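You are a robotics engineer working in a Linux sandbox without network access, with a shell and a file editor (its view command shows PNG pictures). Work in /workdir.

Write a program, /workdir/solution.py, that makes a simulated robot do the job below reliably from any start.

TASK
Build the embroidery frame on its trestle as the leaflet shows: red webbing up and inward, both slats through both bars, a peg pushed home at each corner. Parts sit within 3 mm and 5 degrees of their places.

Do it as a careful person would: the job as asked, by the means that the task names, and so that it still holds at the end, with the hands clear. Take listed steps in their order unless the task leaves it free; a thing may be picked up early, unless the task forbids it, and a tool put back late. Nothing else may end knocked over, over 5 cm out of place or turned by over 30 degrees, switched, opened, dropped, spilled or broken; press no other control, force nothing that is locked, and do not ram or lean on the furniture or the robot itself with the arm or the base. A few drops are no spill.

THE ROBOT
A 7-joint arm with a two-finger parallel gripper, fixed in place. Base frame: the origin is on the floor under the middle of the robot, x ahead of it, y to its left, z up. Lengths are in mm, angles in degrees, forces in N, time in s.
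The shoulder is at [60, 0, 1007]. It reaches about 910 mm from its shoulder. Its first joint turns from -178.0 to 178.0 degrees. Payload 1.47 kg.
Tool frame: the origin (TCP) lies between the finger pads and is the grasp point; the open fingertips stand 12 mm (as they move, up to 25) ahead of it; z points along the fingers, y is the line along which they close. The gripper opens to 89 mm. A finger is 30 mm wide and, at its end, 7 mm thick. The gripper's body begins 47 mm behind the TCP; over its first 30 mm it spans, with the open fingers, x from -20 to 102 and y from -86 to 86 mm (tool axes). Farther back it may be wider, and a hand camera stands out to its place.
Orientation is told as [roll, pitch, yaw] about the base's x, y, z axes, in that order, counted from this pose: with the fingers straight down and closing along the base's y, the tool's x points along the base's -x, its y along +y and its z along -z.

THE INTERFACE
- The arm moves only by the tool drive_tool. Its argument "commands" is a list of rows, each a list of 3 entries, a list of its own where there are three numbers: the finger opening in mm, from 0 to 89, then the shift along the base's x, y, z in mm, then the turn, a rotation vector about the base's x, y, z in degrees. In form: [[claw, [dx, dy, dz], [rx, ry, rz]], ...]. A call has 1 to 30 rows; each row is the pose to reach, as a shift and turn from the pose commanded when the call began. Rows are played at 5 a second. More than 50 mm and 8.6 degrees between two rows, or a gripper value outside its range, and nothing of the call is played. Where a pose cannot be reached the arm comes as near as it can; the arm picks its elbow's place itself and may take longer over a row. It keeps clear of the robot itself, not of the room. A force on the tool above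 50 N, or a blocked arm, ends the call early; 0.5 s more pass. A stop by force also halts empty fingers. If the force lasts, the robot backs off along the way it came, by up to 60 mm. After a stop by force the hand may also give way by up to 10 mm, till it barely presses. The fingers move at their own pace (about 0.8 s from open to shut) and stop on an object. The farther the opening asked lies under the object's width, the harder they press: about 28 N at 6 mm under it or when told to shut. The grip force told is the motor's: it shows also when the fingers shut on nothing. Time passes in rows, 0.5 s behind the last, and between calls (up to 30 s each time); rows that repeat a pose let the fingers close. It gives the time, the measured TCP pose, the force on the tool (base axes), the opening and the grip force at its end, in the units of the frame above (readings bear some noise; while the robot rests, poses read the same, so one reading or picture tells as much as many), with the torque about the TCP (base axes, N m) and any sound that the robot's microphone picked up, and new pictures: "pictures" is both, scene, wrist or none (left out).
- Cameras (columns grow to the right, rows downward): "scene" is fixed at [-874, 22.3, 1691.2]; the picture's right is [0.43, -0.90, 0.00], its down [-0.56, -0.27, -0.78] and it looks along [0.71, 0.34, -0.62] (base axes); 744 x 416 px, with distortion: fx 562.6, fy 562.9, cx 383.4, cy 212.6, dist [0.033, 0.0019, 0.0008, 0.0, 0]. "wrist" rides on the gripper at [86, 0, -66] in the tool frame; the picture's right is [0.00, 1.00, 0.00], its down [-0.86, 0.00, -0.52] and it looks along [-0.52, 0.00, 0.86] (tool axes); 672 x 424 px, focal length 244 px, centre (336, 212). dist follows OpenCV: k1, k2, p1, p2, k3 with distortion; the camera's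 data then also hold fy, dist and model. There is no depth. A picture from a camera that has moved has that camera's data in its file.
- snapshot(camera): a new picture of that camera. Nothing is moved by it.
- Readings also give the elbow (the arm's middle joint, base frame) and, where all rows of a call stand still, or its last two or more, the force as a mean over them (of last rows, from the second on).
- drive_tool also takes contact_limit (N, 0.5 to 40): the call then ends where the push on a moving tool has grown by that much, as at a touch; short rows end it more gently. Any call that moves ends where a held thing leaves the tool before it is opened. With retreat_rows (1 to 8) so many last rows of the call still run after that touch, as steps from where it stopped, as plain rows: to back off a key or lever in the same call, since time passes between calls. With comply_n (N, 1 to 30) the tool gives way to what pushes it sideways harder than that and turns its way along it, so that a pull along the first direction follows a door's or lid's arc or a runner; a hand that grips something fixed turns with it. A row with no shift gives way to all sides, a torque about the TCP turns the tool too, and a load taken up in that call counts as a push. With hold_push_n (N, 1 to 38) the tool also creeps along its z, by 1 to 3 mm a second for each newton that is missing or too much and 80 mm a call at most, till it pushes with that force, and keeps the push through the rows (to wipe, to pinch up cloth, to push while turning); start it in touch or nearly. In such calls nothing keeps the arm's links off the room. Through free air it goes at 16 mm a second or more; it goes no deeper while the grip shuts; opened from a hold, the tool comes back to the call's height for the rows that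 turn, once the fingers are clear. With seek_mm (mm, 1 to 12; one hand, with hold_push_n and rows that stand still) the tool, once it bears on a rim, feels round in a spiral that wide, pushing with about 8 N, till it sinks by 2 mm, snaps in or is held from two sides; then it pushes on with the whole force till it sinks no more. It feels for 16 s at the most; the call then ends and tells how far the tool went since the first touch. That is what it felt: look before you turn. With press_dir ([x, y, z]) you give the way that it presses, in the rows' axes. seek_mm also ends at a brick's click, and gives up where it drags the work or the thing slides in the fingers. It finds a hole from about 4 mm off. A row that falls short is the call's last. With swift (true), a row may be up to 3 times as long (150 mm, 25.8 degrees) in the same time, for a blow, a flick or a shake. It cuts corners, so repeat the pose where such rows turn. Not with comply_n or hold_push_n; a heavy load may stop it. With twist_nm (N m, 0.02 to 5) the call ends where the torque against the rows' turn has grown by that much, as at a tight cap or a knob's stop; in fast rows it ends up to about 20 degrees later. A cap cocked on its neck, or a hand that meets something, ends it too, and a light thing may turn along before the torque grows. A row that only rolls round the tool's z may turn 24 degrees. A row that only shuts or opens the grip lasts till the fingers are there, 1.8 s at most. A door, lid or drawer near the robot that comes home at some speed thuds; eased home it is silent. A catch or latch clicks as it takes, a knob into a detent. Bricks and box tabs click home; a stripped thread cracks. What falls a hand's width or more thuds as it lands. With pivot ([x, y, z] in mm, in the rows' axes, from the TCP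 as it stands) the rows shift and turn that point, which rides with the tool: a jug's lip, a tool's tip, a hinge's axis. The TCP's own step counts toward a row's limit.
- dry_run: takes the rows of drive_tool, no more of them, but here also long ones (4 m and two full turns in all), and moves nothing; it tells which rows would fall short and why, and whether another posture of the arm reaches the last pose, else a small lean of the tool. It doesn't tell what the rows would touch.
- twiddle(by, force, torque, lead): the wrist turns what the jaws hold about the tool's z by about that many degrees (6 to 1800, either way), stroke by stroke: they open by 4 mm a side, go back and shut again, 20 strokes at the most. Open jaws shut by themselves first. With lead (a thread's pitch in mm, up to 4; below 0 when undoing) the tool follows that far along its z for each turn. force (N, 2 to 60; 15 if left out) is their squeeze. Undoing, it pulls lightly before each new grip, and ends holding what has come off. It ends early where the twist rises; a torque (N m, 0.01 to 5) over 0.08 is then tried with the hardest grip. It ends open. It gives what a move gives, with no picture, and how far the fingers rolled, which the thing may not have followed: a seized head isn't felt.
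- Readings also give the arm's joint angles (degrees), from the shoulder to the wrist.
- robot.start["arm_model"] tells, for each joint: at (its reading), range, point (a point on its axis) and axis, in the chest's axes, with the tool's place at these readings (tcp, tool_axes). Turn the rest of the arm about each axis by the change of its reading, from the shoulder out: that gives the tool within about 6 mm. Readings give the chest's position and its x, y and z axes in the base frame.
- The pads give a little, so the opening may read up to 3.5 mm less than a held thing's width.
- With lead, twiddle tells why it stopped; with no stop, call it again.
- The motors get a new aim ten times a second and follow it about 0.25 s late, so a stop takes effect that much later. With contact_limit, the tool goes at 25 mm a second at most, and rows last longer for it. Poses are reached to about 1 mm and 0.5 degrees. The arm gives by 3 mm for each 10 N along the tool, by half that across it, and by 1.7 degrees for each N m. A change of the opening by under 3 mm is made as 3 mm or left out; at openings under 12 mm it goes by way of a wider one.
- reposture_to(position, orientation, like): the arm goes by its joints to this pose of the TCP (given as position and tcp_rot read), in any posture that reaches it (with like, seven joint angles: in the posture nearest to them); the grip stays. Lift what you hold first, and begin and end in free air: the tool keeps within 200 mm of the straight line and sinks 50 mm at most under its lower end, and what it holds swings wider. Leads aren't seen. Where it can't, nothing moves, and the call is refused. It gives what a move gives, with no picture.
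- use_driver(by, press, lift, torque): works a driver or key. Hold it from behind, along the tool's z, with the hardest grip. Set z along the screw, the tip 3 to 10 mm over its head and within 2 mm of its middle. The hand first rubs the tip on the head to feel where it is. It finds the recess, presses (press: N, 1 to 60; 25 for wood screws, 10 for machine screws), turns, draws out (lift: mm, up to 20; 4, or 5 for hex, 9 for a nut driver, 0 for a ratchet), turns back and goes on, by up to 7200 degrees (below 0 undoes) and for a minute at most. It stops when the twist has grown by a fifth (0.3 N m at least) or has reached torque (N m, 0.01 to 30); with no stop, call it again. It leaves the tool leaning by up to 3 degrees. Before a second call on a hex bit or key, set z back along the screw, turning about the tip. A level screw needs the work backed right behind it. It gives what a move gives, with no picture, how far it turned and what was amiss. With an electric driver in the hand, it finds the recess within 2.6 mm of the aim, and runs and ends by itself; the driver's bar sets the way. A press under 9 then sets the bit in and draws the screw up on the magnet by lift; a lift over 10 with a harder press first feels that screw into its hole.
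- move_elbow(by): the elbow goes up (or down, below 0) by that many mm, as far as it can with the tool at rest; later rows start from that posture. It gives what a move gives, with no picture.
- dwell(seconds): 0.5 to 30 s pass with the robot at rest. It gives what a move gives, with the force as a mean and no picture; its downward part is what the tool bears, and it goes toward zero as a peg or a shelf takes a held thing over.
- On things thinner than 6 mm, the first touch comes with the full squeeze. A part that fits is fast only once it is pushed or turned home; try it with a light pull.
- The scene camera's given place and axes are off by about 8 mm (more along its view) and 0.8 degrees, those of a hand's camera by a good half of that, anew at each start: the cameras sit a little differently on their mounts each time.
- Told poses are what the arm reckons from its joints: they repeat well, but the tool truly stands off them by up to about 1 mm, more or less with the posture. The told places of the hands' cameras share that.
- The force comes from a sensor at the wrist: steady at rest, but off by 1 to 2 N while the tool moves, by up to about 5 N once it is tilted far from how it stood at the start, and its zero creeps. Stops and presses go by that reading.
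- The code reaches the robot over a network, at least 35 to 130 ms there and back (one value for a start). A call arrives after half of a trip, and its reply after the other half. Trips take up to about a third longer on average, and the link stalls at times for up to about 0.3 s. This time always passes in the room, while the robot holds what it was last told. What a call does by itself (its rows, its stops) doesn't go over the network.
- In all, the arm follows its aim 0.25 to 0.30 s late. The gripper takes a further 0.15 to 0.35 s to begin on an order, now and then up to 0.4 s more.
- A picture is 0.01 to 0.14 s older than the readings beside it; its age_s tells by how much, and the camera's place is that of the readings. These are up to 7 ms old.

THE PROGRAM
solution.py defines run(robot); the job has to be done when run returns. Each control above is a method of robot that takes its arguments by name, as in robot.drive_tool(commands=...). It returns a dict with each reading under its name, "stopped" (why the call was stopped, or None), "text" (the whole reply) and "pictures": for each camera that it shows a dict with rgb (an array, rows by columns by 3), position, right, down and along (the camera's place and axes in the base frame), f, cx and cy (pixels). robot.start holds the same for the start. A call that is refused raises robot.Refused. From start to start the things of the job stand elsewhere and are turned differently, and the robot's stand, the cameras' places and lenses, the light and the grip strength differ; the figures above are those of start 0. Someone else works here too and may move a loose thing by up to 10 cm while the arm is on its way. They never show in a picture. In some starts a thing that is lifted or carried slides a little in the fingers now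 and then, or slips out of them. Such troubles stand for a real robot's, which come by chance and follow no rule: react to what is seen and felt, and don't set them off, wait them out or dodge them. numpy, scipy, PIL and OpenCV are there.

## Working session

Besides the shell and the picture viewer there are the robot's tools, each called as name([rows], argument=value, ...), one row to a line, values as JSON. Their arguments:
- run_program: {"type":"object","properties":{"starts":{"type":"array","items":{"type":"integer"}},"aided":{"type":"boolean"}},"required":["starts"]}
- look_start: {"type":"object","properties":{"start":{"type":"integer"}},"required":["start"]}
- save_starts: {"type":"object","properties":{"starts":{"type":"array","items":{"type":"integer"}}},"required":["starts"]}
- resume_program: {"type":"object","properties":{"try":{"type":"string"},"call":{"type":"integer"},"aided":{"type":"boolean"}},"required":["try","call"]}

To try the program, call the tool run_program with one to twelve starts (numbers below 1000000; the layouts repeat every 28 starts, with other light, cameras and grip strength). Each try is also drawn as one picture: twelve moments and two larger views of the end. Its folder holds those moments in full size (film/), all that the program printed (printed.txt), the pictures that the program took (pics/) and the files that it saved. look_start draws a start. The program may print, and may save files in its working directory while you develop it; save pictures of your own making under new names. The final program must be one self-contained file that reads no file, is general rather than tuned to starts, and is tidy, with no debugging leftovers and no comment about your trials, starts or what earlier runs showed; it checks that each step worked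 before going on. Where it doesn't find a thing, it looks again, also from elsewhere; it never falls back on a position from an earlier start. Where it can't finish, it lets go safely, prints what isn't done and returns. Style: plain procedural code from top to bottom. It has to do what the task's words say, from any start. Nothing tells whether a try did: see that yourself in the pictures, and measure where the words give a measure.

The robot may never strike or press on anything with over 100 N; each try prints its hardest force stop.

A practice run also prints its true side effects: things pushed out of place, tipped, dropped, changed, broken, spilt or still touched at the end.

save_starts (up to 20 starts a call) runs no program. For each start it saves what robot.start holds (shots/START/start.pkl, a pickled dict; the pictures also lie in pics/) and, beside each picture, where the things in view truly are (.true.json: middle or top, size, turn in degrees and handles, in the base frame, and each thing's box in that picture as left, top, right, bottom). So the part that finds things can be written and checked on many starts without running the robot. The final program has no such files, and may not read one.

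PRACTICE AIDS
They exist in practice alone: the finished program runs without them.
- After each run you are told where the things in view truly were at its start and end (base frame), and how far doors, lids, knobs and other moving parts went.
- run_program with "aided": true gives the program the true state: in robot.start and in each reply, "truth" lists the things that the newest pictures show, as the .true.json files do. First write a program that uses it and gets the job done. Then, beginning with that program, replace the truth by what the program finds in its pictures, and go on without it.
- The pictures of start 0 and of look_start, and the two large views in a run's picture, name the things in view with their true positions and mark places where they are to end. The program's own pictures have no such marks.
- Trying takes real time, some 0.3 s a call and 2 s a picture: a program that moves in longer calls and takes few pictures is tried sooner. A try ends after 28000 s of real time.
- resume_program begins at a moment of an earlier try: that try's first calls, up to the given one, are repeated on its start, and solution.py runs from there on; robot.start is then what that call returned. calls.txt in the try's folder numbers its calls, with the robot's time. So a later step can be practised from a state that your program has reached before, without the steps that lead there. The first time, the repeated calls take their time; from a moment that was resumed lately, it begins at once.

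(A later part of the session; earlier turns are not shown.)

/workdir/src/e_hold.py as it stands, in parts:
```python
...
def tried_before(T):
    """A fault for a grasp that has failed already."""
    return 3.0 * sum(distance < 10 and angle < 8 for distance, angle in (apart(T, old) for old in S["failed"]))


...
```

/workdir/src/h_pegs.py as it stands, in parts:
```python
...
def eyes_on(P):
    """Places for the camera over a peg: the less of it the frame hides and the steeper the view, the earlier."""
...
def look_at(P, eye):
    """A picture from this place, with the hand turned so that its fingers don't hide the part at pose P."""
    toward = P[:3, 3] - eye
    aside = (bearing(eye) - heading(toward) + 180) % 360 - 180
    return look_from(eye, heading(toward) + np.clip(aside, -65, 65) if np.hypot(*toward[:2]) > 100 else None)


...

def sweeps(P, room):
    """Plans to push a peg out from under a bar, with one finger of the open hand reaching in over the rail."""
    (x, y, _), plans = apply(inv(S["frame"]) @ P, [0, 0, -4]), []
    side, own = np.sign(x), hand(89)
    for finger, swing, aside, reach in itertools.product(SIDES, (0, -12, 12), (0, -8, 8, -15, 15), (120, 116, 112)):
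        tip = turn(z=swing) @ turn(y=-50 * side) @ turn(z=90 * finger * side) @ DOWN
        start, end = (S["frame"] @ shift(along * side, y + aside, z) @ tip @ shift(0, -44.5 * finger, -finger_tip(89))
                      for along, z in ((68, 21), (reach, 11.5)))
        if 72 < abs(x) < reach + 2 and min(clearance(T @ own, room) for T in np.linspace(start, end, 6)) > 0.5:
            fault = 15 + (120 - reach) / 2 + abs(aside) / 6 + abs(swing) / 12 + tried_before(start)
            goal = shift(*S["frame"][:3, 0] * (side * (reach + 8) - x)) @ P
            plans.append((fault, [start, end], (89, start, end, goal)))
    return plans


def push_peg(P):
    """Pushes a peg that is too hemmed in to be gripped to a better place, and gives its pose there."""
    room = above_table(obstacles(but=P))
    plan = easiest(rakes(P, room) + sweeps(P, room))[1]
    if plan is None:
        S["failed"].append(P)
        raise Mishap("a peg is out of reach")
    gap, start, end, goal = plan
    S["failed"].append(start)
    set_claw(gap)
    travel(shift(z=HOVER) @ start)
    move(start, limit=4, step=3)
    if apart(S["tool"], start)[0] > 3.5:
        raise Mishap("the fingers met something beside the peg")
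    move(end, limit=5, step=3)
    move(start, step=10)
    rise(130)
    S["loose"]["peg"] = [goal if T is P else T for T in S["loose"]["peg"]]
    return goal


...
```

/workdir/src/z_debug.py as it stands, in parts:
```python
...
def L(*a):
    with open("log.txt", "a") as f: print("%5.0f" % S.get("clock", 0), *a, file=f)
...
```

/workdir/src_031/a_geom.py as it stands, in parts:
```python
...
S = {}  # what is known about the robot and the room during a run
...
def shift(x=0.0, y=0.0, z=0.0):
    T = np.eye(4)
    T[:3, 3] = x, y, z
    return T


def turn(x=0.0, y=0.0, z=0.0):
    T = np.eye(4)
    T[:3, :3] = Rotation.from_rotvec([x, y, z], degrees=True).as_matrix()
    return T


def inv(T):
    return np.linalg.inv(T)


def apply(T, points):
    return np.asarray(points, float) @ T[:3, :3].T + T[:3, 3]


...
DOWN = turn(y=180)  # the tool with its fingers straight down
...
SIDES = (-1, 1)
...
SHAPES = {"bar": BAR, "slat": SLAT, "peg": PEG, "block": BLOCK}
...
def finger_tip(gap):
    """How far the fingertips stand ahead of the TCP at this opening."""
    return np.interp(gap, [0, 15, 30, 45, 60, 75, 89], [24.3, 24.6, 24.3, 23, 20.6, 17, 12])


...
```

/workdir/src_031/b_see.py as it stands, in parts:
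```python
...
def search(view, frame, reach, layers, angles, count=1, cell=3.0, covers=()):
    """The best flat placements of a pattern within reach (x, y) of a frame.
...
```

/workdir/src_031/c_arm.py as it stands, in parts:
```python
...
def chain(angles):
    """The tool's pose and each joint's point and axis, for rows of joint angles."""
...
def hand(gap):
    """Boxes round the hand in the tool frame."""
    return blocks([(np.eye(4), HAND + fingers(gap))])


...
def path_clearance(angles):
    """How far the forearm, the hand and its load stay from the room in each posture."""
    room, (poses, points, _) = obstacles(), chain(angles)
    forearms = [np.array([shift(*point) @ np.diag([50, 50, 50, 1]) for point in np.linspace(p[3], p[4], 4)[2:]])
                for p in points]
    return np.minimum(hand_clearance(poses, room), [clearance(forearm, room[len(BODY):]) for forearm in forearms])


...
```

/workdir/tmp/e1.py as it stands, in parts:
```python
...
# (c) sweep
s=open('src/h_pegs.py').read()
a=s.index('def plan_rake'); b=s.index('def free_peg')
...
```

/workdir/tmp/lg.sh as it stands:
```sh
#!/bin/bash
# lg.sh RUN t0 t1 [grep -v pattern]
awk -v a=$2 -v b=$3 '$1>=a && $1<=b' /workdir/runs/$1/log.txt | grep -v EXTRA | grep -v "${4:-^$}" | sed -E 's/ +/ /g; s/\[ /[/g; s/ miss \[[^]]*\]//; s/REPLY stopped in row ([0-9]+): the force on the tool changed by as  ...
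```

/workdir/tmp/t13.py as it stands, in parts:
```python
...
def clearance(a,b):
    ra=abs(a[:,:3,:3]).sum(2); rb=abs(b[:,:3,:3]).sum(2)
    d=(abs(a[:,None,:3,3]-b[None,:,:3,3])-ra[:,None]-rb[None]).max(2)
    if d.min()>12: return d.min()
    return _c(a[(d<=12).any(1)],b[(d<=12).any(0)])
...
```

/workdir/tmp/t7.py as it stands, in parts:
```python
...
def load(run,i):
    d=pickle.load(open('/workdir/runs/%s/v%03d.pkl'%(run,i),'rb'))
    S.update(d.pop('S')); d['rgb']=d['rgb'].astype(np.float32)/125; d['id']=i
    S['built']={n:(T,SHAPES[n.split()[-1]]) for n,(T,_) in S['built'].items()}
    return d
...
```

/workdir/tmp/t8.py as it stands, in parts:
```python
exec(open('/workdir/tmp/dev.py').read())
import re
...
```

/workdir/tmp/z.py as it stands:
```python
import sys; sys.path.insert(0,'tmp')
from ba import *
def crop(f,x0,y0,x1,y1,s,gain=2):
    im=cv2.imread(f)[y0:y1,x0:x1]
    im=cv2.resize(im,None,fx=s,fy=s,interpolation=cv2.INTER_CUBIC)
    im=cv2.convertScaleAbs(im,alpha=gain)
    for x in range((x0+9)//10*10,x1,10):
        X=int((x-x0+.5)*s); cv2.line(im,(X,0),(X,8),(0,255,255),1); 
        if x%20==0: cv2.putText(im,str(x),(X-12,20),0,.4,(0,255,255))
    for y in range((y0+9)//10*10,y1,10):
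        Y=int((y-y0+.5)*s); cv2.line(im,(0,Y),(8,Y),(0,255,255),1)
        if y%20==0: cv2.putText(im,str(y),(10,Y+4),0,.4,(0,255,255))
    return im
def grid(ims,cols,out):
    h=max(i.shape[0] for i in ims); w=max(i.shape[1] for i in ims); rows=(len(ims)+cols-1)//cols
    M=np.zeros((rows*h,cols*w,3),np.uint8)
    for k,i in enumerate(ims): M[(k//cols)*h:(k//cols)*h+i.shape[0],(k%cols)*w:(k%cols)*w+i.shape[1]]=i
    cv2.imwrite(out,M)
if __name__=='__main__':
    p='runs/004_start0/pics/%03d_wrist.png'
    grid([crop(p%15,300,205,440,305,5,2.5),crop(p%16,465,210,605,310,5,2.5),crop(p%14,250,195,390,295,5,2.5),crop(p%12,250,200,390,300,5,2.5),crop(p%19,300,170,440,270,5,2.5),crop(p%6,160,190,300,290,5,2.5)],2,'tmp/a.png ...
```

```bash
cd /workdir && F='triangulated|DRAGGED|MISHAP|PICKED|plan_peg.*tilt|move False|claw 0 '; W=150 tmp/lg.sh 033_start60 380 740 | grep -E "$F" | sed 's/triangulated \[[^]]*\]/tri/' | cut -c1-125; echo; W=150 tmp/lg.sh 033_start59 470 945 | grep -E "$F" | sed 's/triangulated \[[^]]*\]/tri/' | cut -c1-125
```

```text
 386 plan_peg 14.7 [434. 50. 7. 17. 118. 119.] ((27, 15, False), 'tilt 0', 'skew -40')
 386 plan_peg 12.5 [139. -104. 7. 46. 97. 97.] ((22, 15, False), 'tilt 62', 'skew 0')
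 394 tri [139.35 -103.59 7.36 59.7 82.63 82.52]
 394 plan_peg 7.9 [139. -104. 7. 60. 83. 83.] ((22, 15, False), 'tilt 62', 'skew 0')
 408 claw 0 14.4 F [-1.4 -1.4 -0.5]
 408 PICKED peg 4
 444 plan_peg 0.2 [221. -0. 7. 69. 70. 69.] ((27, 15, np.True_), 'tilt 18', 'skew -0')
 459 move False limit 4 [223.25 -0.5 28.47] [0.19 0.22 0.24] F [-0.6 0. -0.4] [24 36 2 100 20 51 57]
 460 claw 0 14.4 F [-0.5 -0.3 0.1]
 460 PICKED peg 5
 484 claw 0 0.0 F [-2.7 -1.3 -0.5]
 496 move False limit 30 [110.28 101.85 102.23] [0.28 1.85 23.93] F [-1.4 -0.3 2.2] [44 41 -2 80 1 59 -137]
 505 plan_peg 16.1 [433. 50. 7. 16. 119. 119.] ((27, 15, False), 'tilt 0', 'skew -40')
 510 plan_peg 14.5 [434. 51. 7. 16. 119. 119.] ((57, 50, False), 'tilt 0', 'skew 80')
 525 claw 0 49.9 F [-0.8 -0.3 2.8]
 525 PICKED peg 6
 551 move False limit 3 [257.36 -15.85 23.36] [0.15 -0.06 1.56] F [-0.3 0.5 0.2] [27 32 1 109 0 39 -117]
 559 plan_peg 0.3 [251. -0. 7. 1. 127. 127.] ((27, 15, np.True_), 'tilt 18', 'skew -0')
 573 claw 0 14.4 F [0.7 0.1 2.2]
 573 PICKED peg 7
 596 claw 0 0.0 F [-2. -1.2 -0.6]
 608 move False limit 30 [-110.55 101.34 102.26] [-0.55 1.34 23.96] F [0. 0.4 2.9] [61 49 2 66 -1 65 -147]
 627 tri [115.36 -37.93 9.08 24.22 98.49 121.02]
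 627 plan_peg 16.8 [134. -3. 9. 24. 98. 121.] ((27, 15, False), 'tilt 54', 'skew 53')
 627 plan_peg 12.3 [148. 24. 9. 24. 98. 121.] ((27, 15, False), 'tilt 8', 'skew 39')
 627 plan_peg 14.3 [167. 59. 9. 24. 98. 121.] ((27, 15, False), 'tilt 22', 'skew 39')
 643 move False limit 5 [103.41 -42.04 59.77] [-36. -0.66 6.46] F [-0.3 0.3 -0.2] [66 33 -4 110 -50 67 50]
 645 DRAGGED [115.36 -37.93 9.08 24.22 98.49 121.02] [129.84 -37.93 9.08 24.22 98.49 121.02]
 658 tri [115.22 -38.07 7.57 32.03 108.83 108.55]
 658 plan_peg 13.9 [137. -4. 8. 32. 109. 109.] ((27, 15, False), 'tilt 54', 'skew 40')
 658 plan_peg 11.2 [153. 21. 8. 32. 109. 109.] ((27, 15, False), 'tilt 0', 'skew 40')
 658 plan_peg 5.7 [175. 54. 8. 32. 109. 109.] ((62, 50, False), 'tilt 8', 'skew 90')
 678 DRAGGED [115.22 -38.07 7.57 32.03 108.83 108.55] [130.17 -38.07 7.57 32.03 108.83 108.55]
 686 tri [125.66 -43.03 7.45 37.33 104.16 104.73]
 686 plan_peg 10.2 [151. -12. 7. 37. 104. 105.] ((27, 15, False), 'tilt 45', 'skew 20')
 686 plan_peg 0.8 [170. 11. 7. 37. 104. 105.] ((27, 15, np.True_), 'tilt 18', 'skew 0')
 686 plan_peg 1.0 [195. 42. 7. 37. 104. 105.] ((27, 15, np.True_), 'tilt 18', 'skew 0')
 686 MISHAP a peg is out of reach
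 711 tri [125.8 -43.32 7.4 37.28 104.49 104.66]
 711 plan_peg 10.2 [151. -12. 7. 37. 104. 105.] ((27, 15, False), 'tilt 45', 'skew 20')
 711 plan_peg 0.9 [170. 11. 7. 37. 104. 105.] ((27, 15, np.True_), 'tilt 25', 'skew -0')
 711 plan_peg 1.0 [195. 42. 7. 37. 104. 105.] ((27, 15, np.True_), 'tilt 18', 'skew -0')
 711 MISHAP a peg is out of reach
 736 tri [125.67 -43.55 7.44 37.35 104.86 104.44]
 736 plan_peg 10.2 [151. -13. 7. 37. 105. 104.] ((27, 15, False), 'tilt 45', 'skew 20')
 736 plan_peg 0.8 [170. 11. 7. 37. 105. 104.] ((27, 15, np.True_), 'tilt 25', 'skew -0')
 736 plan_peg 1.0 [195. 42. 7. 37. 105. 104.] ((27, 15, np.True_), 'tilt 18', 'skew -0')
 736 MISHAP a peg is out of reach

 482 claw 0 0.0 F [0.2 -0.9 -0.3]
 492 move False limit 30 [110. 100.84 102.6 ] [0. 0.84 24.3 ] F [-0.3 -0.7 2.3] [87 52 -2 60 2 67 -125]
 506 tri [84.33 -17.03 21.12 42.92 -40.81 -75.54]
 506 plan_peg 5.9 [124. -13. 21. 43. -41. -76.] ((18, 6, False), 'tilt 12', 'skew 0')
 506 plan_peg 4.0 [154. -11. 21. 43. -41. -76.] ((27, 15, False), 'tilt 0', 'skew 0')
 506 plan_peg 1.0 [194. -7. 21. 43. -41. -76.] ((27, 15, np.True_), 'tilt 10', 'skew 0')
 526 DRAGGED [84.33 -17.03 21.12 42.92 -40.81 -75.54] [124.75 -17.03 21.12 42.92 -40.81 -75.54]
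 536 tri [126.49 -14.75 7.46 74.53 -59.47 -59.95]
 536 plan_peg 5.5 [126. -15. 7. 75. -59. -60.] ((18, 6, False), 'tilt 0', 'skew 0')
 551 claw 0 5.7 F [0.5 -0.3 1.3]
 551 PICKED peg 6
 585 plan_peg 0.2 [280. 0. 8. 81. -47. -47.] ((27, 15, np.True_), 'tilt 18', 'skew 0')
 600 claw 0 14.8 F [-0.5 0. -0.3]
 600 PICKED peg 7
 624 claw 0 0.0 F [0. -0.4 -0.3]
 635 move False limit 30 [-110.09 98.28 102.59] [-0.1 1.66 24.52] F [0.1 -2.1 3.5] [90 52 25 67 -25 58 26]
 651 tri [98.89 -53.93 7.49 0.9 127.13 126.56]
 672 DRAGGED [98.89 -53.93 7.49 0.9 127.13 126.56] [128.06 -53.93 7.49 0.9 127.13 126.56]
 680 tri [128.31 -54.17 7.6 1.64 126.78 126.23]
 680 plan_peg 10.7 [129. -14. 8. 2. 127. 126.] ((62, 50, False), 'tilt 62', 'skew 90')
 680 plan_peg 10.1 [130. 16. 8. 2. 127. 126.] ((62, 50, False), 'tilt 62', 'skew 90')
 680 plan_peg 11.9 [131. 56. 8. 2. 127. 126.] ((62, 50, False), 'tilt 54', 'skew 90')
 680 MISHAP a peg is out of reach
 702 MISHAP the peg is no longer where it was
 722 tri [128.05 -54.12 7.6 2.05 126.46 126.15]
 722 plan_peg 11.4 [129. -14. 8. 2. 126. 126.] ((62, 50, False), 'tilt 62', 'skew 90')
 722 plan_peg 10.1 [130. 16. 8. 2. 126. 126.] ((62, 50, False), 'tilt 62', 'skew 90')
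 722 plan_peg 20.1 [132. 56. 8. 2. 126. 126.] ((72, 50, False), 'tilt 62', 'skew 90')
 722 MISHAP a peg is out of reach
 748 tri [116.99 76.5 7.7 77.48 54.86 54.81]
 748 plan_peg 4.7 [155. 63. 8. 77. 55. 55.] ((27, 15, False), 'tilt 0', 'skew 0')
 748 plan_peg 0.3 [183. 53. 8. 77. 55. 55.] ((27, 15, np.True_), 'tilt 18', 'skew 0')
 748 plan_peg 0.3 [221. 40. 8. 77. 55. 55.] ((27, 15, np.True_), 'tilt 18', 'skew 0')
 768 DRAGGED [116.99 76.5 7.7 77.48 54.86 54.81] [131.77 76.5 7.7 77.48 54.86 54.81]
 777 tri [127.93 79.9 7.58 74.04 61.2 61.29]
 777 plan_peg 1.7 [167. 72. 8. 74. 61. 61.] ((27, 15, np.True_), 'tilt 10', 'skew 0')
 777 plan_peg 1.3 [197. 67. 8. 74. 61. 61.] ((27, 15, np.True_), 'tilt 18', 'skew 0')
 777 plan_peg 1.8 [236. 59. 8. 74. 61. 61.] ((27, 15, np.True_), 'tilt 18', 'skew 0')
 777 MISHAP a peg is out of reach
 801 tri [128.11 79.93 7.6 73.78 61.49 61.68]
 801 plan_peg 1.8 [167. 73. 8. 74. 61. 62.] ((27, 15, np.True_), 'tilt 10', 'skew 0')
 801 plan_peg 1.3 [197. 67. 8. 74. 61. 62.] ((27, 15, np.True_), 'tilt 18', 'skew 0')
 801 plan_peg 1.9 [236. 60. 8. 74. 61. 62.] ((27, 15, np.True_), 'tilt 18', 'skew 0')
 801 MISHAP a peg is out of reach
 817 plan_peg 8.6 [125. 81. 8. 63. -78. -78.] ((18, 6, False), 'tilt 45', 'skew 0')
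 824 tri [128.35 78.74 10.89 59.1 35.82 64.35]
 824 plan_peg 0.3 [165. 63. 11. 59. 36. 64.] ((27, 15, np.True_), 'tilt 18', 'skew 0')
 824 plan_peg 0.3 [193. 52. 11. 59. 36. 64.] ((27, 15, np.True_), 'tilt 18', 'skew 0')
 824 plan_peg 0.3 [230. 37. 11. 59. 36. 64.] ((27, 15, np.True_), 'tilt 18', 'skew 0')
 824 MISHAP a peg is out of reach
 842 plan_peg 8.7 [125. 81. 8. 63. -78. -78.] ((18, 6, False), 'tilt 45', 'skew 0')
 850 tri [127.77 79.87 7.55 74.22 61.03 61.04]
 850 plan_peg 1.7 [167. 72. 8. 74. 61. 61.] ((27, 15, np.True_), 'tilt 10', 'skew 0')
 850 plan_peg 1.2 [196. 66. 8. 74. 61. 61.] ((27, 15, np.True_), 'tilt 18', 'skew 0')
 850 plan_peg 1.7 [236. 59. 8. 74. 61. 61.] ((27, 15, np.True_), 'tilt 18', 'skew 0')
 850 MISHAP a peg is out of reach
 875 tri [128.23 -54.07 7.6 2.1 126.73 125.85]
 875 plan_peg 11.3 [130. -14. 8. 2. 127. 126.] ((62, 50, False), 'tilt 62', 'skew 90')
 875 plan_peg 10.1 [131. 16. 8. 2. 127. 126.] ((62, 50, False), 'tilt 62', 'skew 90')
 875 MISHAP a peg is out of reach
 892 plan_peg 8.5 [125. 80. 8. 63. -78. -78.] ((18, 6, False), 'tilt 45', 'skew 0')
 901 tri [125.83 80.1 9.67 80.76 -118.93 -52.92]
 901 plan_peg 14.4 [126. 80. 10. 81. -119. -53.] ((18, 6, False), 'tilt 0', 'skew 15')
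 918 claw 0 0.0 F [0.5 0.3 -0.7]
 918 MISHAP the peg isn't between the fingers
 940 tri [128.15 -54.01 7.57 1.98 126.52 126.18]
 940 plan_peg 11.0 [129. -14. 8. 2. 127. 126.] ((62, 50, False), 'tilt 62', 'skew 90')
 940 plan_peg 10.0 [130. 16. 8. 2. 127. 126.] ((62, 50, False), 'tilt 62', 'skew 90')
 940 MISHAP a peg is out of reach
```

```bash
cd /workdir && python3 - <<'E'
s=open('src/h_pegs.py').read()
a=s.index('def sweeps'); b=s.index('def push_peg')
new='''def sweeps(P, room):
    """Plans to push a peg out from under a bar, with one finger of the open hand reaching in over the rail.

    The finger doesn't get through to the bar's far side, so it first swings the peg by its point.
    """
    own, plans = hand(89), []
    for (spot, later, least), finger, swing, aside, reach in itertools.product(
            ((-38, 0, 5), (-4, 8, -2)), SIDES, (0, -12, 12), (0, -8, 8, -13, 13), (120, 116, 112)):
        x, y, _ = apply(inv(S["frame"]) @ P, [0, 0, spot])
        side = np.sign(x)
        tip = turn(z=swing) @ turn(y=-50 * side) @ turn(z=90 * finger * side) @ DOWN
        start, end = (S["frame"] @ shift(along * side, y + aside, z) @ tip @ shift(0, -44.5 * finger, -finger_tip(89))
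                      for along, z in ((68, 21), (reach, 11.5)))
        if 70 < abs(x) < reach - least and min(clearance(T @ own, room) for T in np.linspace(start, end, 6)) > 0.5:
            fault = 12 + later + (120 - reach) / 2 + abs(aside) / 6 + abs(swing) / 12 + tried_before(start)
            goal = shift(*S["frame"][:3, 0] * (side * reach - x) / 2) @ P
            plans.append((fault, [start, end], (89, start, end, goal)))
    return plans


'''
open('src/h_pegs.py','w').write(s[:a]+new+s[b:])
E
echo '{"60": [[100,-65,300],[105,40,90],[112,-15,235]], "59": [[88,0,80],[117,70,160],[100,-45,270]]}' > tmp/pre.json && ./mk.sh
```

```text
1828 solution.py
```

run_program(starts=[60,59], aided=true)

```text
start 60: the program ran to its end; ended at 1302 s after 615 calls; force stops 1, the hardest at 50 N; side effects: none; picture: runs/034_start60/film.png
truly, at the start (base frame, mm): frame bar middle [551.0, 337.0, 755.0], turned -56.0 degrees; frame slat middle [162.0, 636.0, 755.0], turned 62.0 degrees; frame bar middle [584.0, 245.0, 755.0], turned -45.0 degrees; frame slat middle [219.0, 606.0, 755.0], turned 62.0 degrees; corner peg middle [699.0, 50.0, 747.0], turned 53.0 degrees; corner peg middle [593.0, 185.0, 747.0], turned 135.0 degrees; corner peg middle [707.0, 170.0, 747.0], turned 119.0 degrees; corner peg middle [762.0, 306.0, 747.0], turned -153.0 degrees
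truly, at the end (base frame, mm): frame bar middle [454.0, 375.0, 789.0], turned 135.0 degrees; frame slat middle [450.0, 520.0, 787.0], turned 135.0 degrees; frame bar middle [304.0, 525.0, 789.0], turned -45.0 degrees; frame slat middle [308.0, 380.0, 787.0], turned 135.0 degrees; corner peg middle [493.0, 413.0, 748.0], turned -45.0 degrees; corner peg block middle [653.0, 172.0, 755.0], turned -41.0 degrees; slat rest middle [190.0, 621.0, 746.0], turned -28.0 degrees; leaflet middle [517.0, 734.0, 873.0], turned -44.0 degrees
Trying again: the peg is no longer where it was
Trying again: a peg is out of reach
Trying again: the arm was stopped on its way: the force on the tool passed its limit at 50 N (the readings are from after the stop); the commanded pose is now the measured one
Trying again: a peg is out of reach
Trying again: a peg is out of reach
Not seen in place: near left peg, near right peg, far left peg.
calls 616 looks 135 cpu 154 ['527', '553', '686', '708', '732']

start 59: the program ran to its end; ended at 1823 s after 783 calls; force stops 0; side effects: none; picture: runs/034_start59/film.png
truly, at the start (base frame, mm): frame bar middle [222.0, 584.0, 755.0], turned 3.0 degrees; frame slat middle [-251.0, 550.0, 755.0], turned 103.0 degrees; frame bar middle [286.0, 596.0, 755.0], turned 1.0 degrees; frame slat middle [-188.0, 564.0, 755.0], turned 103.0 degrees; corner peg middle [468.0, 582.0, 747.0], turned 110.0 degrees; corner peg middle [421.0, 532.0, 748.0], turned 172.0 degrees; corner peg middle [337.0, 651.0, 747.0], turned 177.0 degrees; corner peg middle [293.0, 800.0, 747.0], turned -2.0 degrees; corner peg block middle [380.0, 586.0, 755.0], turned 0.0 degrees
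truly, at the end (base frame, mm): frame bar middle [-105.0, 586.0, 789.0], turned 0.0 degrees; frame slat middle [1.0, 686.0, 787.0], turned 0.0 degrees; frame bar middle [106.0, 586.0, 789.0], turned -180.0 degrees; frame slat middle [1.0, 486.0, 787.0], turned -180.0 degrees; corner peg middle [112.0, 632.0, 747.0], turned 26.0 degrees; corner peg middle [111.0, 686.0, 793.0], turned 155.0 degrees; corner peg middle [111.0, 487.0, 793.0], turned -124.0 degrees; corner peg middle [-109.0, 686.0, 793.0], turned -70.0 degrees; corner peg block middle [380.0, 586.0, 755.0], turned 0.0 degrees; slat rest middle [-219.0, 557.0, 746.0], turned 13.0 degrees; leaflet middle [-50.0, 885.0, 873.0], turned 9.0 degrees
Trying again: the peg is no longer where it was
Trying again: the slat has slipped out of the fingers
Trying again: the peg is no longer where it was
Trying again: the peg is no longer where it was
Not seen in place: near left peg.
calls 784 looks 174 cpu 223 ['87', '272', '1743', '1821']
```

```bash
cd /workdir && F='triangulated|DRAGGED|MISHAP|PICKED|move False limit [345] '; for r in 034_start60 034_start59; do W=150 tmp/lg.sh $r 380 1150 | grep -E "$F" | sed 's/triangulated \[[^]]*\]/tri/; s/DRAGGED.*/DRAGGED/' | cut -c1-90 | head -42; echo; done
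```

```text
 407 PICKED peg 4
 432 move False limit 3 [257.25 -15.35 23.43] [0.44 0.42 1.61] F [-0.4 -0.1 0.6] [26 32 2 
 458 PICKED peg 5
 511 tri [93.68 -40.63 6.89 68.53 -30.87 -42.35]
 527 MISHAP the peg is no longer where it was
 553 tri [84.61 -22.77 31.35 7.79 -60.33 -152.9 ]
 553 MISHAP a peg is out of reach
 574 tri [110.35 -20.32 3.96 46.04 114.24 92.24]
 589 move False limit 5 [106.82 -34.34 59.99] [-32.59 0.07 6.69] F [0.1 -0.2 0.2] [66 34 -
 591 DRAGGED
 602 tri [115.58 -17.95 7.54 34.5 106.89 106.74]
 617 move False limit 5 [104.28 -35.9 59.89] [-35.13 -0.12 6.59] F [0.1 -0.1 -0.1] [65 34 
 620 DRAGGED
 630 tri [114.39 -17.39 7.68 33.04 108.67 107.59]
 646 move False limit 5 [106.36 -20.34 59.7 ] [-33.05 0.38 6.4 ] F [0.2 0.5 -0.8] [65 36 -
 649 DRAGGED
 662 tri [101.27 -64.51 7.45 29.91 -110.09 -110.24]
 682 DRAGGED
 686 MISHAP the arm was stopped on its way: the force on the tool passed its limit at 50 N
 708 tri [124.22 -65.73 7.48 5.75 -124.58 -124.58]
 708 MISHAP a peg is out of reach
 732 tri [124.46 -66.28 7.49 5.88 -124.74 -124.34]
 732 MISHAP a peg is out of reach
 757 tri [93.78 -20.97 30.75 -2.26 75.65 159.17]
 770 move False limit 5 [103.9 -50.33 60.08] [-27.51 0.1 6.78] F [0.5 -0.2 0.1] [67 32 -5 
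 773 DRAGGED
 780 tri [115.71 -18.76 7.61 35.29 106.41 106.08]
 799 DRAGGED
 811 tri [117.7 -16.57 7.04 33.4 -157.5 -64.55]
 827 move False limit 5 [106.42 -19.42 59.7 ] [-32.99 -0.24 6.4 ] F [1.3 -1.2 -0.2] [64 36
 830 DRAGGED
 842 tri [116.97 -21.28 4.34 43.45 115.77 95.48]
 860 move False limit 5 [102.65 -58.39 60.18] [-32.76 -0.41 6.88] F [0.9 0. 0.1] [63 31 0 
 862 DRAGGED
 870 tri [117.57 -16.52 7.58 33.62 106.99 107.6 ]
 894 DRAGGED
 902 tri [119.14 -12.97 7.51 0.26 155.98 86.96]
 919 move False limit 5 [105.92 -16.38 59.91] [-33.49 -0. 6.6 ] F [1.6 -1.2 0. ] [65 36 -5
 922 DRAGGED
 934 tri [119.58 -13.67 7.5 31.15 109.37 109.24]
 952 move False limit 5 [104.12 -53.79 60.08] [-31.29 0.18 6.78] F [1. 0.1 -0.2] [63 31 -1
 954 DRAGGED

 434 PICKED peg 3
 482 PICKED peg 4
 548 PICKED peg 5
 595 move False limit 4 [273.48 -48.3 28.37] [0.19 0.24 -0.11] F [-0.7 0.2 -0.3] [69 48 2 
 597 PICKED peg 6
 652 tri [89.99 1.13 7.53 89.96 -8.08 -7.99]
 676 DRAGGED
 686 tri [90.13 0.92 6.61 89.77 -5.06 -5.01]
 710 DRAGGED
 719 tri [81.5 2.38 7.48 89.46 -9.62 -9.58]
 739 DRAGGED
 759 tri [81.02 1.89 7.53 89.63 -10.96 -10.88]
 782 DRAGGED
 791 tri [80.83 1.88 7.52 89.12 -10.76 -10.79]
 814 DRAGGED
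 824 tri [81.13 1.82 7.44 88.98 -9.6 -9.66]
 842 move False limit 5 [103.98 26.05 59.86] [-35.44 0.11 6.56] F [0.1 -0.9 1.5] [99 49 3 
 845 DRAGGED
 864 tri [81.2 1.59 7.56 90. -9.31 -9.17]
 887 DRAGGED
 897 tri [81.1 1.68 7.48 89.32 -9.59 -9.6 ]
 921 DRAGGED
 930 tri [81.02 1.71 7.46 89.29 -9.44 -9.46]
 948 move False limit 5 [105.18 35.45 59.56] [-25.81 0.62 6.26] F [-0.4 -0.5 1.3] [100 59 
 951 DRAGGED
 971 tri [80.75 1.7 7.52 89.33 -9.71 -9.73]
 989 move False limit 5 [105.48 22.05 59.46] [-25.51 0.27 6.16] F [1.9 -0.9 1.4] [100 56 2
 992 DRAGGED
 1001 tri [80.88 1.66 7.51 89.41 -9.53 -9.53]
 1025 DRAGGED
 1034 tri [80.9 1.62 7.41 89.25 -7.59 -7.6 ]
 1059 DRAGGED
 1078 tri [81.18 1.5 7.49 89.47 -7.36 -7.36]
 1102 DRAGGED
 1112 tri [81.2 1.54 7.46 89.53 -7.41 -7.39]
 1134 DRAGGED
 1144 tri [81.04 1.37 7.45 89.59 -5.98 -5.95]
```

```bash
cd /workdir && W=230 tmp/lg.sh 034_start60 660 692 | grep -vE "plan_peg|fit " | cut -c1-230
```

```text
 661 reposture [-104.35 -125.37 140.81] [64 2 9 131 -10 43 63] like off 8.0
 662 look 84 tool [-104.21 -125.22 140.81 8.15 4.93 -117.62] gap 88.8
 662 triangulated [101.09 -64.59 7.44 29.17 -110.55 -110.81] [101.27 -64.51 7.45 29.91 -110.09 -110.24]
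 662 easiest 20.25 of 18
 665 claw 89 88.8 F [-0.1 0.7 -0.1]
 667 reposture [-23.4 -73.46 177.25] [62 7 7 119 -29 59 54] like off 4.0
 668 reposture [87.81 -67.82 147.77] [67 20 -2 113 -47 76 45] like off 1.0
 674 move True limit 4 [86.55 -67.77 62.97] [-0.86 0.18 0.17] F [0.2 0.6 -0.8] [67 30 -2 114 -50 68 53]
 679 move True limit 5 [139.45 -68.6 53.18] [0.04 -0.65 -0.12] F [-0.3 1.2 -1. ] [63 29 -5 118 -54 63 52]
 680 move True [87.33 -68.13 62.77] [-0.08 -0.17 -0.03] F [0.5 0.5 -1. ] [66 30 -2 114 -50 68 52]
 682 move True [87.6 -68.34 192.97] [0.28 -0.14 0.2 ] F [0.4 0.5 -1.1] [66 15 0 112 -46 80 41]
 682 DRAGGED [101.27 -64.51 7.45 29.91 -110.09 -110.24] [109.62 -64.51 7.45 29.91 -110.09 -110.24]
 683 claw 89 88.8 F [0.5 0.6 -1. ]
 683 easiest 0.28 of 90
 686 REPLY the force on the tool passed its limit at 50 N (the readings are from after the stop); the commanded pose is now the measured one | clock: 686.4 position: [441.9, 339.8, 827.5] tcp_rot: [12.8, 33.9, -101.1] ft_force: [-
 686 MISHAP the arm was stopped on its way: the force on the tool passed its limit at 50 N (the readings are from after the stop); the commanded pose is now the measured one
 687 claw 89 88.8 F [-2.5 1.8 0.3]
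 689 move True [126.66 -50.29 112.19] [1.24 -0.41 -0.47] F [-1. 0.3 0.1] [-6 18 38 122 -154 -12 109]
 690 move True [125.66 -50.32 150.89] [-0.99 -0. 0.9 ] F [-1. 0.6 -0.1] [-3 13 34 120 -153 -18 110]
 691 claw 89 88.8 F [-1.1 0.2 0.1]
 691 easiest 0.87 of 90
```

```bash
cd /workdir && grep -n "686\|68[2-9]\." runs/034_start60/calls.txt | cut -c1-330 | tail -8; cat > tmp/t14.py <<'E'
exec(open('/workdir/tmp/dev.py').read())
d=pickle.load(open('/workdir/runs/034_start60/v084.pkl','rb')); S.update(d['S'])
S['built']={n:(T,SHAPES[n.split()[-1]]) for n,(T,_) in S['built'].items()}
S['joints']=np.array([66,15,0,112,-46,80,41.]); S['tool']=chain(S['joints'][None])[0][0]
P=S['frame']@shift(109.62,-64.51,7.45)@turn(29.91,-110.09,-110.24)
class R: Refused=KeyError
S['robot']=R
def reposture(T,like):
    print('to',apply(inv(S['frame']),T[:3,3]).round(0),like.round(0))
    w=np.linspace(S['joints'],like,11); print(apply(inv(S['frame']),chain(w)[0][:,:3,3]).round(0).tolist(), path_clearance(w).round(0)); S['joints']=like
look=lambda:None
look_at(P,eyes_on(P)[0])
E
python3 tmp/t14.py; python3 - <<'E'
import glob,re,numpy as np
x=[]
for f in glob.glob('/workdir/runs/0[23]?_start*/log.txt'):
    for l in open(f):
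        m=re.search(r'reposture .*\] \[(.*?)\] like off ([\d.]+)',l)
        if m: x.append((float(m[2]),f[14:25],l.split()[0],m[1]))
a=np.array([t[0] for t in x]); print(len(a),np.percentile(a,[50,90,99,99.9]),(a>15).sum(),(a>30).sum())
for t in sorted(x)[-14:]: print(t)
E
```

```text
345:345 682.2 s drive_tool
346:346 683.1 s drive_tool
347:347 686.4 s reposture_to
348:348 687.3 s drive_tool
349:349 688.6 s drive_tool
350:350 689.7 s drive_tool
to [ 296. -103.  117.] [  -4.   27.    7.  108. -139.  -41.   82.]
[[87.0, -69.0, 195.0], [122.0, -9.0, 196.0], [154.0, 40.0, 199.0], [182.0, 76.0, 201.0], [206.0, 97.0, 198.0], [226.0, 103.0, 191.0], [244.0, 93.0, 178.0], [259.0, 66.0, 161.0], [273.0, 24.0, 143.0], [285.0, -33.0, 127.0], [296.0, -103.0, 117.0]] [85. 84. 86. 80. 85. 82. 85. 92. 98. 92. 69.]
3563 [ 2.     5.    15.    26.438] 31 1
(22.0, '034_start60', '718', ' 42   0  22 133 -44  34  83')
(23.0, '032_start60', '440', ' 40  -1  24 133 -43  34  83')
(23.0, '032_start60', '502', ' 40  -1  24 134 -44  34  83')
(23.0, '032_start60', '653', ' 40  -1  24 134 -44  34  84')
(24.0, '032_start60', '411', ' 39  -1  25 133 -44  34  83')
(24.0, '032_start60', '471', ' 40  -1  24 134 -44  34  83')
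(24.0, '032_start60', '532', ' 40  -1  24 133 -44  34  83')
(24.0, '032_start60', '622', ' 40   0  24 133 -44  34  83')
(25.0, '032_start60', '563', ' 38  -1  25 134 -44  34  84')
(26.0, '023_start42', '149', ' 67   0  26 131   0  49 -87')
(27.0, '033_start60', '697', ' 37  -1  27 134 -44  33  83')
(28.0, '032_start60', '712', ' 35  -1  28 133 -44  34  83')
(29.0, '032_start60', '593', ' 34  -1  30 134 -44  34  83')
(37.0, '026_start39', '158', ' 56   0  37 131   0  50 -87')
```

```bash
cd /workdir && python3 - <<'E'
import glob,re,numpy as np,collections
neg=[];big=[];n=0
for f in sorted(glob.glob('/workdir/runs/0[123]?_start*/log.txt')):
    if f[14:17]<'018': continue
    q0=None;L=open(f).read().split('\n')
    for i,l in enumerate(L):
        m=re.search(r'reposture \[(.*?)\] \[(.*?)\] like off ([\d.]+)',l); m2=re.search(r'  move .*\[([^\[\]]*)\]$',l)
        if m:
            q=np.array(m[2].split(),float); n+=1
            if q[5]<12: neg.append((f[14:25],l.split()[0],q0 is not None and int(q0[5]),q.astype(int).tolist(),int(float(m[3])),L[i+1].split()[1]))
            if q0 is not None: big.append(abs(q-q0))
            q0=q
        elif m2: q0=np.array(m2[1].split(),float)
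print(n,len(neg))
for t in neg[:40]: print(*t)
print(np.percentile(big,[50,90,99,100],axis=0).round(0))
E
```

```text
4173 57
018_start13 471 98 [76, 32, 55, 98, 152, -65, -11] 1 move
020_start34 776 33 [16, 30, 0, 110, 0, 9, 0] 1 look
020_start34 836 13 [15, 30, 0, 111, 0, 8, 0] 0 look
021_start34 718 31 [58, 29, -46, 125, 2, 10, 40] 0 look
021_start34 747 20 [-49, 27, 50, 130, 0, 8, -43] 0 look
023_start28 212 -14 [19, -34, -66, 121, 86, -32, 62] 3 reposture
023_start28 215 -32 [61, -5, -29, 109, -27, -48, 70] 10 reposture
023_start28 217 -48 [72, 5, -9, 106, -70, -51, 76] 1 reposture
023_start28 219 -51 [82, 15, 11, 101, -114, -54, 83] 1 reposture
023_start28 221 -54 [95, 25, 28, 96, -157, -57, 89] 2 look
023_start42 292 46 [105, 28, -48, 128, -2, 9, 44] 0 look
023_start42 488 64 [110, 31, -46, 123, 6, 11, 38] 1 look
023_start42 561 19 [45, 26, 62, 152, 22, -33, -39] 3 MISHAP
023_start42 571 -23 [44, -2, 47, 140, 29, 1, -52] 1 reposture
023_start42 628 64 [110, 31, -46, 123, 6, 10, 38] 1 look
024_start28 717 41 [82, 44, 36, 86, 130, -65, -73] 3 look
024_start28 744 41 [83, 43, 35, 86, 131, -64, -73] 1 look
024_start28 770 41 [82, 44, 38, 86, 129, -65, -72] 4 look
024_start28 797 41 [82, 44, 36, 86, 130, -64, -72] 3 look
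024_start28 824 41 [82, 44, 36, 86, 130, -64, -73] 2 look
024_start28 850 40 [82, 43, 36, 86, 130, -64, -72] 3 look
024_start28 877 41 [82, 44, 36, 85, 130, -65, -73] 3 look
024_start28 905 41 [82, 43, 36, 86, 130, -64, -73] 2 look
024_start28 933 40 [82, 44, 37, 86, 129, -64, -72] 3 look
024_start28 963 41 [82, 44, 37, 86, 129, -65, -72] 3 look
024_start28 991 41 [83, 43, 35, 86, 130, -64, -73] 2 look
025_start31 489 26 [31, 32, 37, 121, -8, 1, -24] 0 move
025_start31 663 64 [114, 29, -42, 123, -7, 10, 48] 1 look
025_start31 721 38 [79, 37, 73, 80, 128, -61, -145] 2 look
025_start35 354 50 [-17, 29, 49, 127, -5, 9, -39] 1 look
025_start35 461 51 [-26, 28, 50, 129, -2, 8, -42] 1 look
026_start38 555 48 [102, 30, -46, 125, 2, 10, 41] 0 look
026_start41 559 99 [74, 32, 57, 98, 150, -66, -10] 3 move
027_start45 545 31 [-6, 30, 31, 122, -1, -1, -27] 0 move
028_start57 530 18 [109, 34, -51, 134, -10, -18, 44] 1 move
030_start27 269 48 [107, 27, -47, 128, -2, 9, 44] 1 look
031_start49 70 30 [20, -40, 33, 152, -128, -45, 119] 3 look
031_start49 125 30 [23, -36, 33, 150, -129, -42, 122] 3 look
031_start55 278 48 [107, 28, -47, 128, -2, 9, 44] 0 look
031_start83 280 48 [107, 28, -47, 128, -2, 9, 44] 0 look
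[[ 15.  16.   5.  16.  24.  12.  63.]
 [ 41.  55.  26.  47.  61.  37. 163.]
 [ 72.  79.  56.  76. 101.  99. 243.]
 [135.  99.  79. 124. 202. 165. 288.]]
```

```bash
cd /workdir && cat > tmp/t15.py <<'E'
exec(open('/workdir/tmp/dev.py').read())
import re
rows=[]
for f in sorted(glob.glob('/workdir/runs/0[23]?_start*/log.txt')):
    vs=sorted(glob.glob(f[:-7]+'v*.pkl'))
    if not vs: continue
    S['arm']=pickle.load(open(vs[-1],'rb'))['S']['arm']; q0=None
    for l in open(f):
        m=re.search(r'reposture \[(.*?)\] \[(.*?)\] like off ([\d.]+)',l); m2=re.search(r'  move .*\[([^\[\]]*)\]$',l)
        if m:
            q=np.array(m[2].split(),float)
            if q0 is not None:
                p=chain(np.linspace(q0,q,15))[0][:,:3,3]; u=p[-1]-p[0]; t=np.clip((p-p[0])@u/(u@u+1e-6),0,1)
                rows.append((np.linalg.norm(p-p[0]-t[:,None]*u,axis=1).max(),min(p[0,2],p[-1,2])-p[:,2].min(),float(m[3]),f[14:25],l.split()[0]))
            q0=q
        elif m2: q0=np.array(m2[1].split(),float)
        elif 'REPLY' in l: q0=None
a=np.array([r[:3] for r in rows]); print(len(a))
print('dev hist',np.histogram(a[:,0],[0,50,100,130,150,170,185,200,220,999])[0])
print('sink hist',np.histogram(a[:,1],[-1,10,20,30,40,45,50,55,70,999])[0])
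for r in sorted(rows)[-6:]+sorted(rows,key=lambda r:r[1])[-5:]: print(np.round(r[:3]),*r[3:])
E
python3 tmp/t15.py
```

```text
3518
dev hist [3154  277   10   21    3   13    9    4   27]
sink hist [3304  159   48    6    0    1    0    0    0]
[258.   0.   8.] 024_start28 862
[260.   0.  12.] 024_start28 946
[261.   0.   3.] 024_start28 976
[270.   4.   3.] 026_start41 559
[290.   0.  10.] 023_start28 215
[601.   0.   3.] 023_start28 212
[39. 31.  0.] 028_start57 544
[39. 35.  2.] 028_start46 131
[38. 36.  3.] 027_start46 125
[40. 37.  2.] 031_start74 137
[65. 50.  6.] 034_start60 538
```

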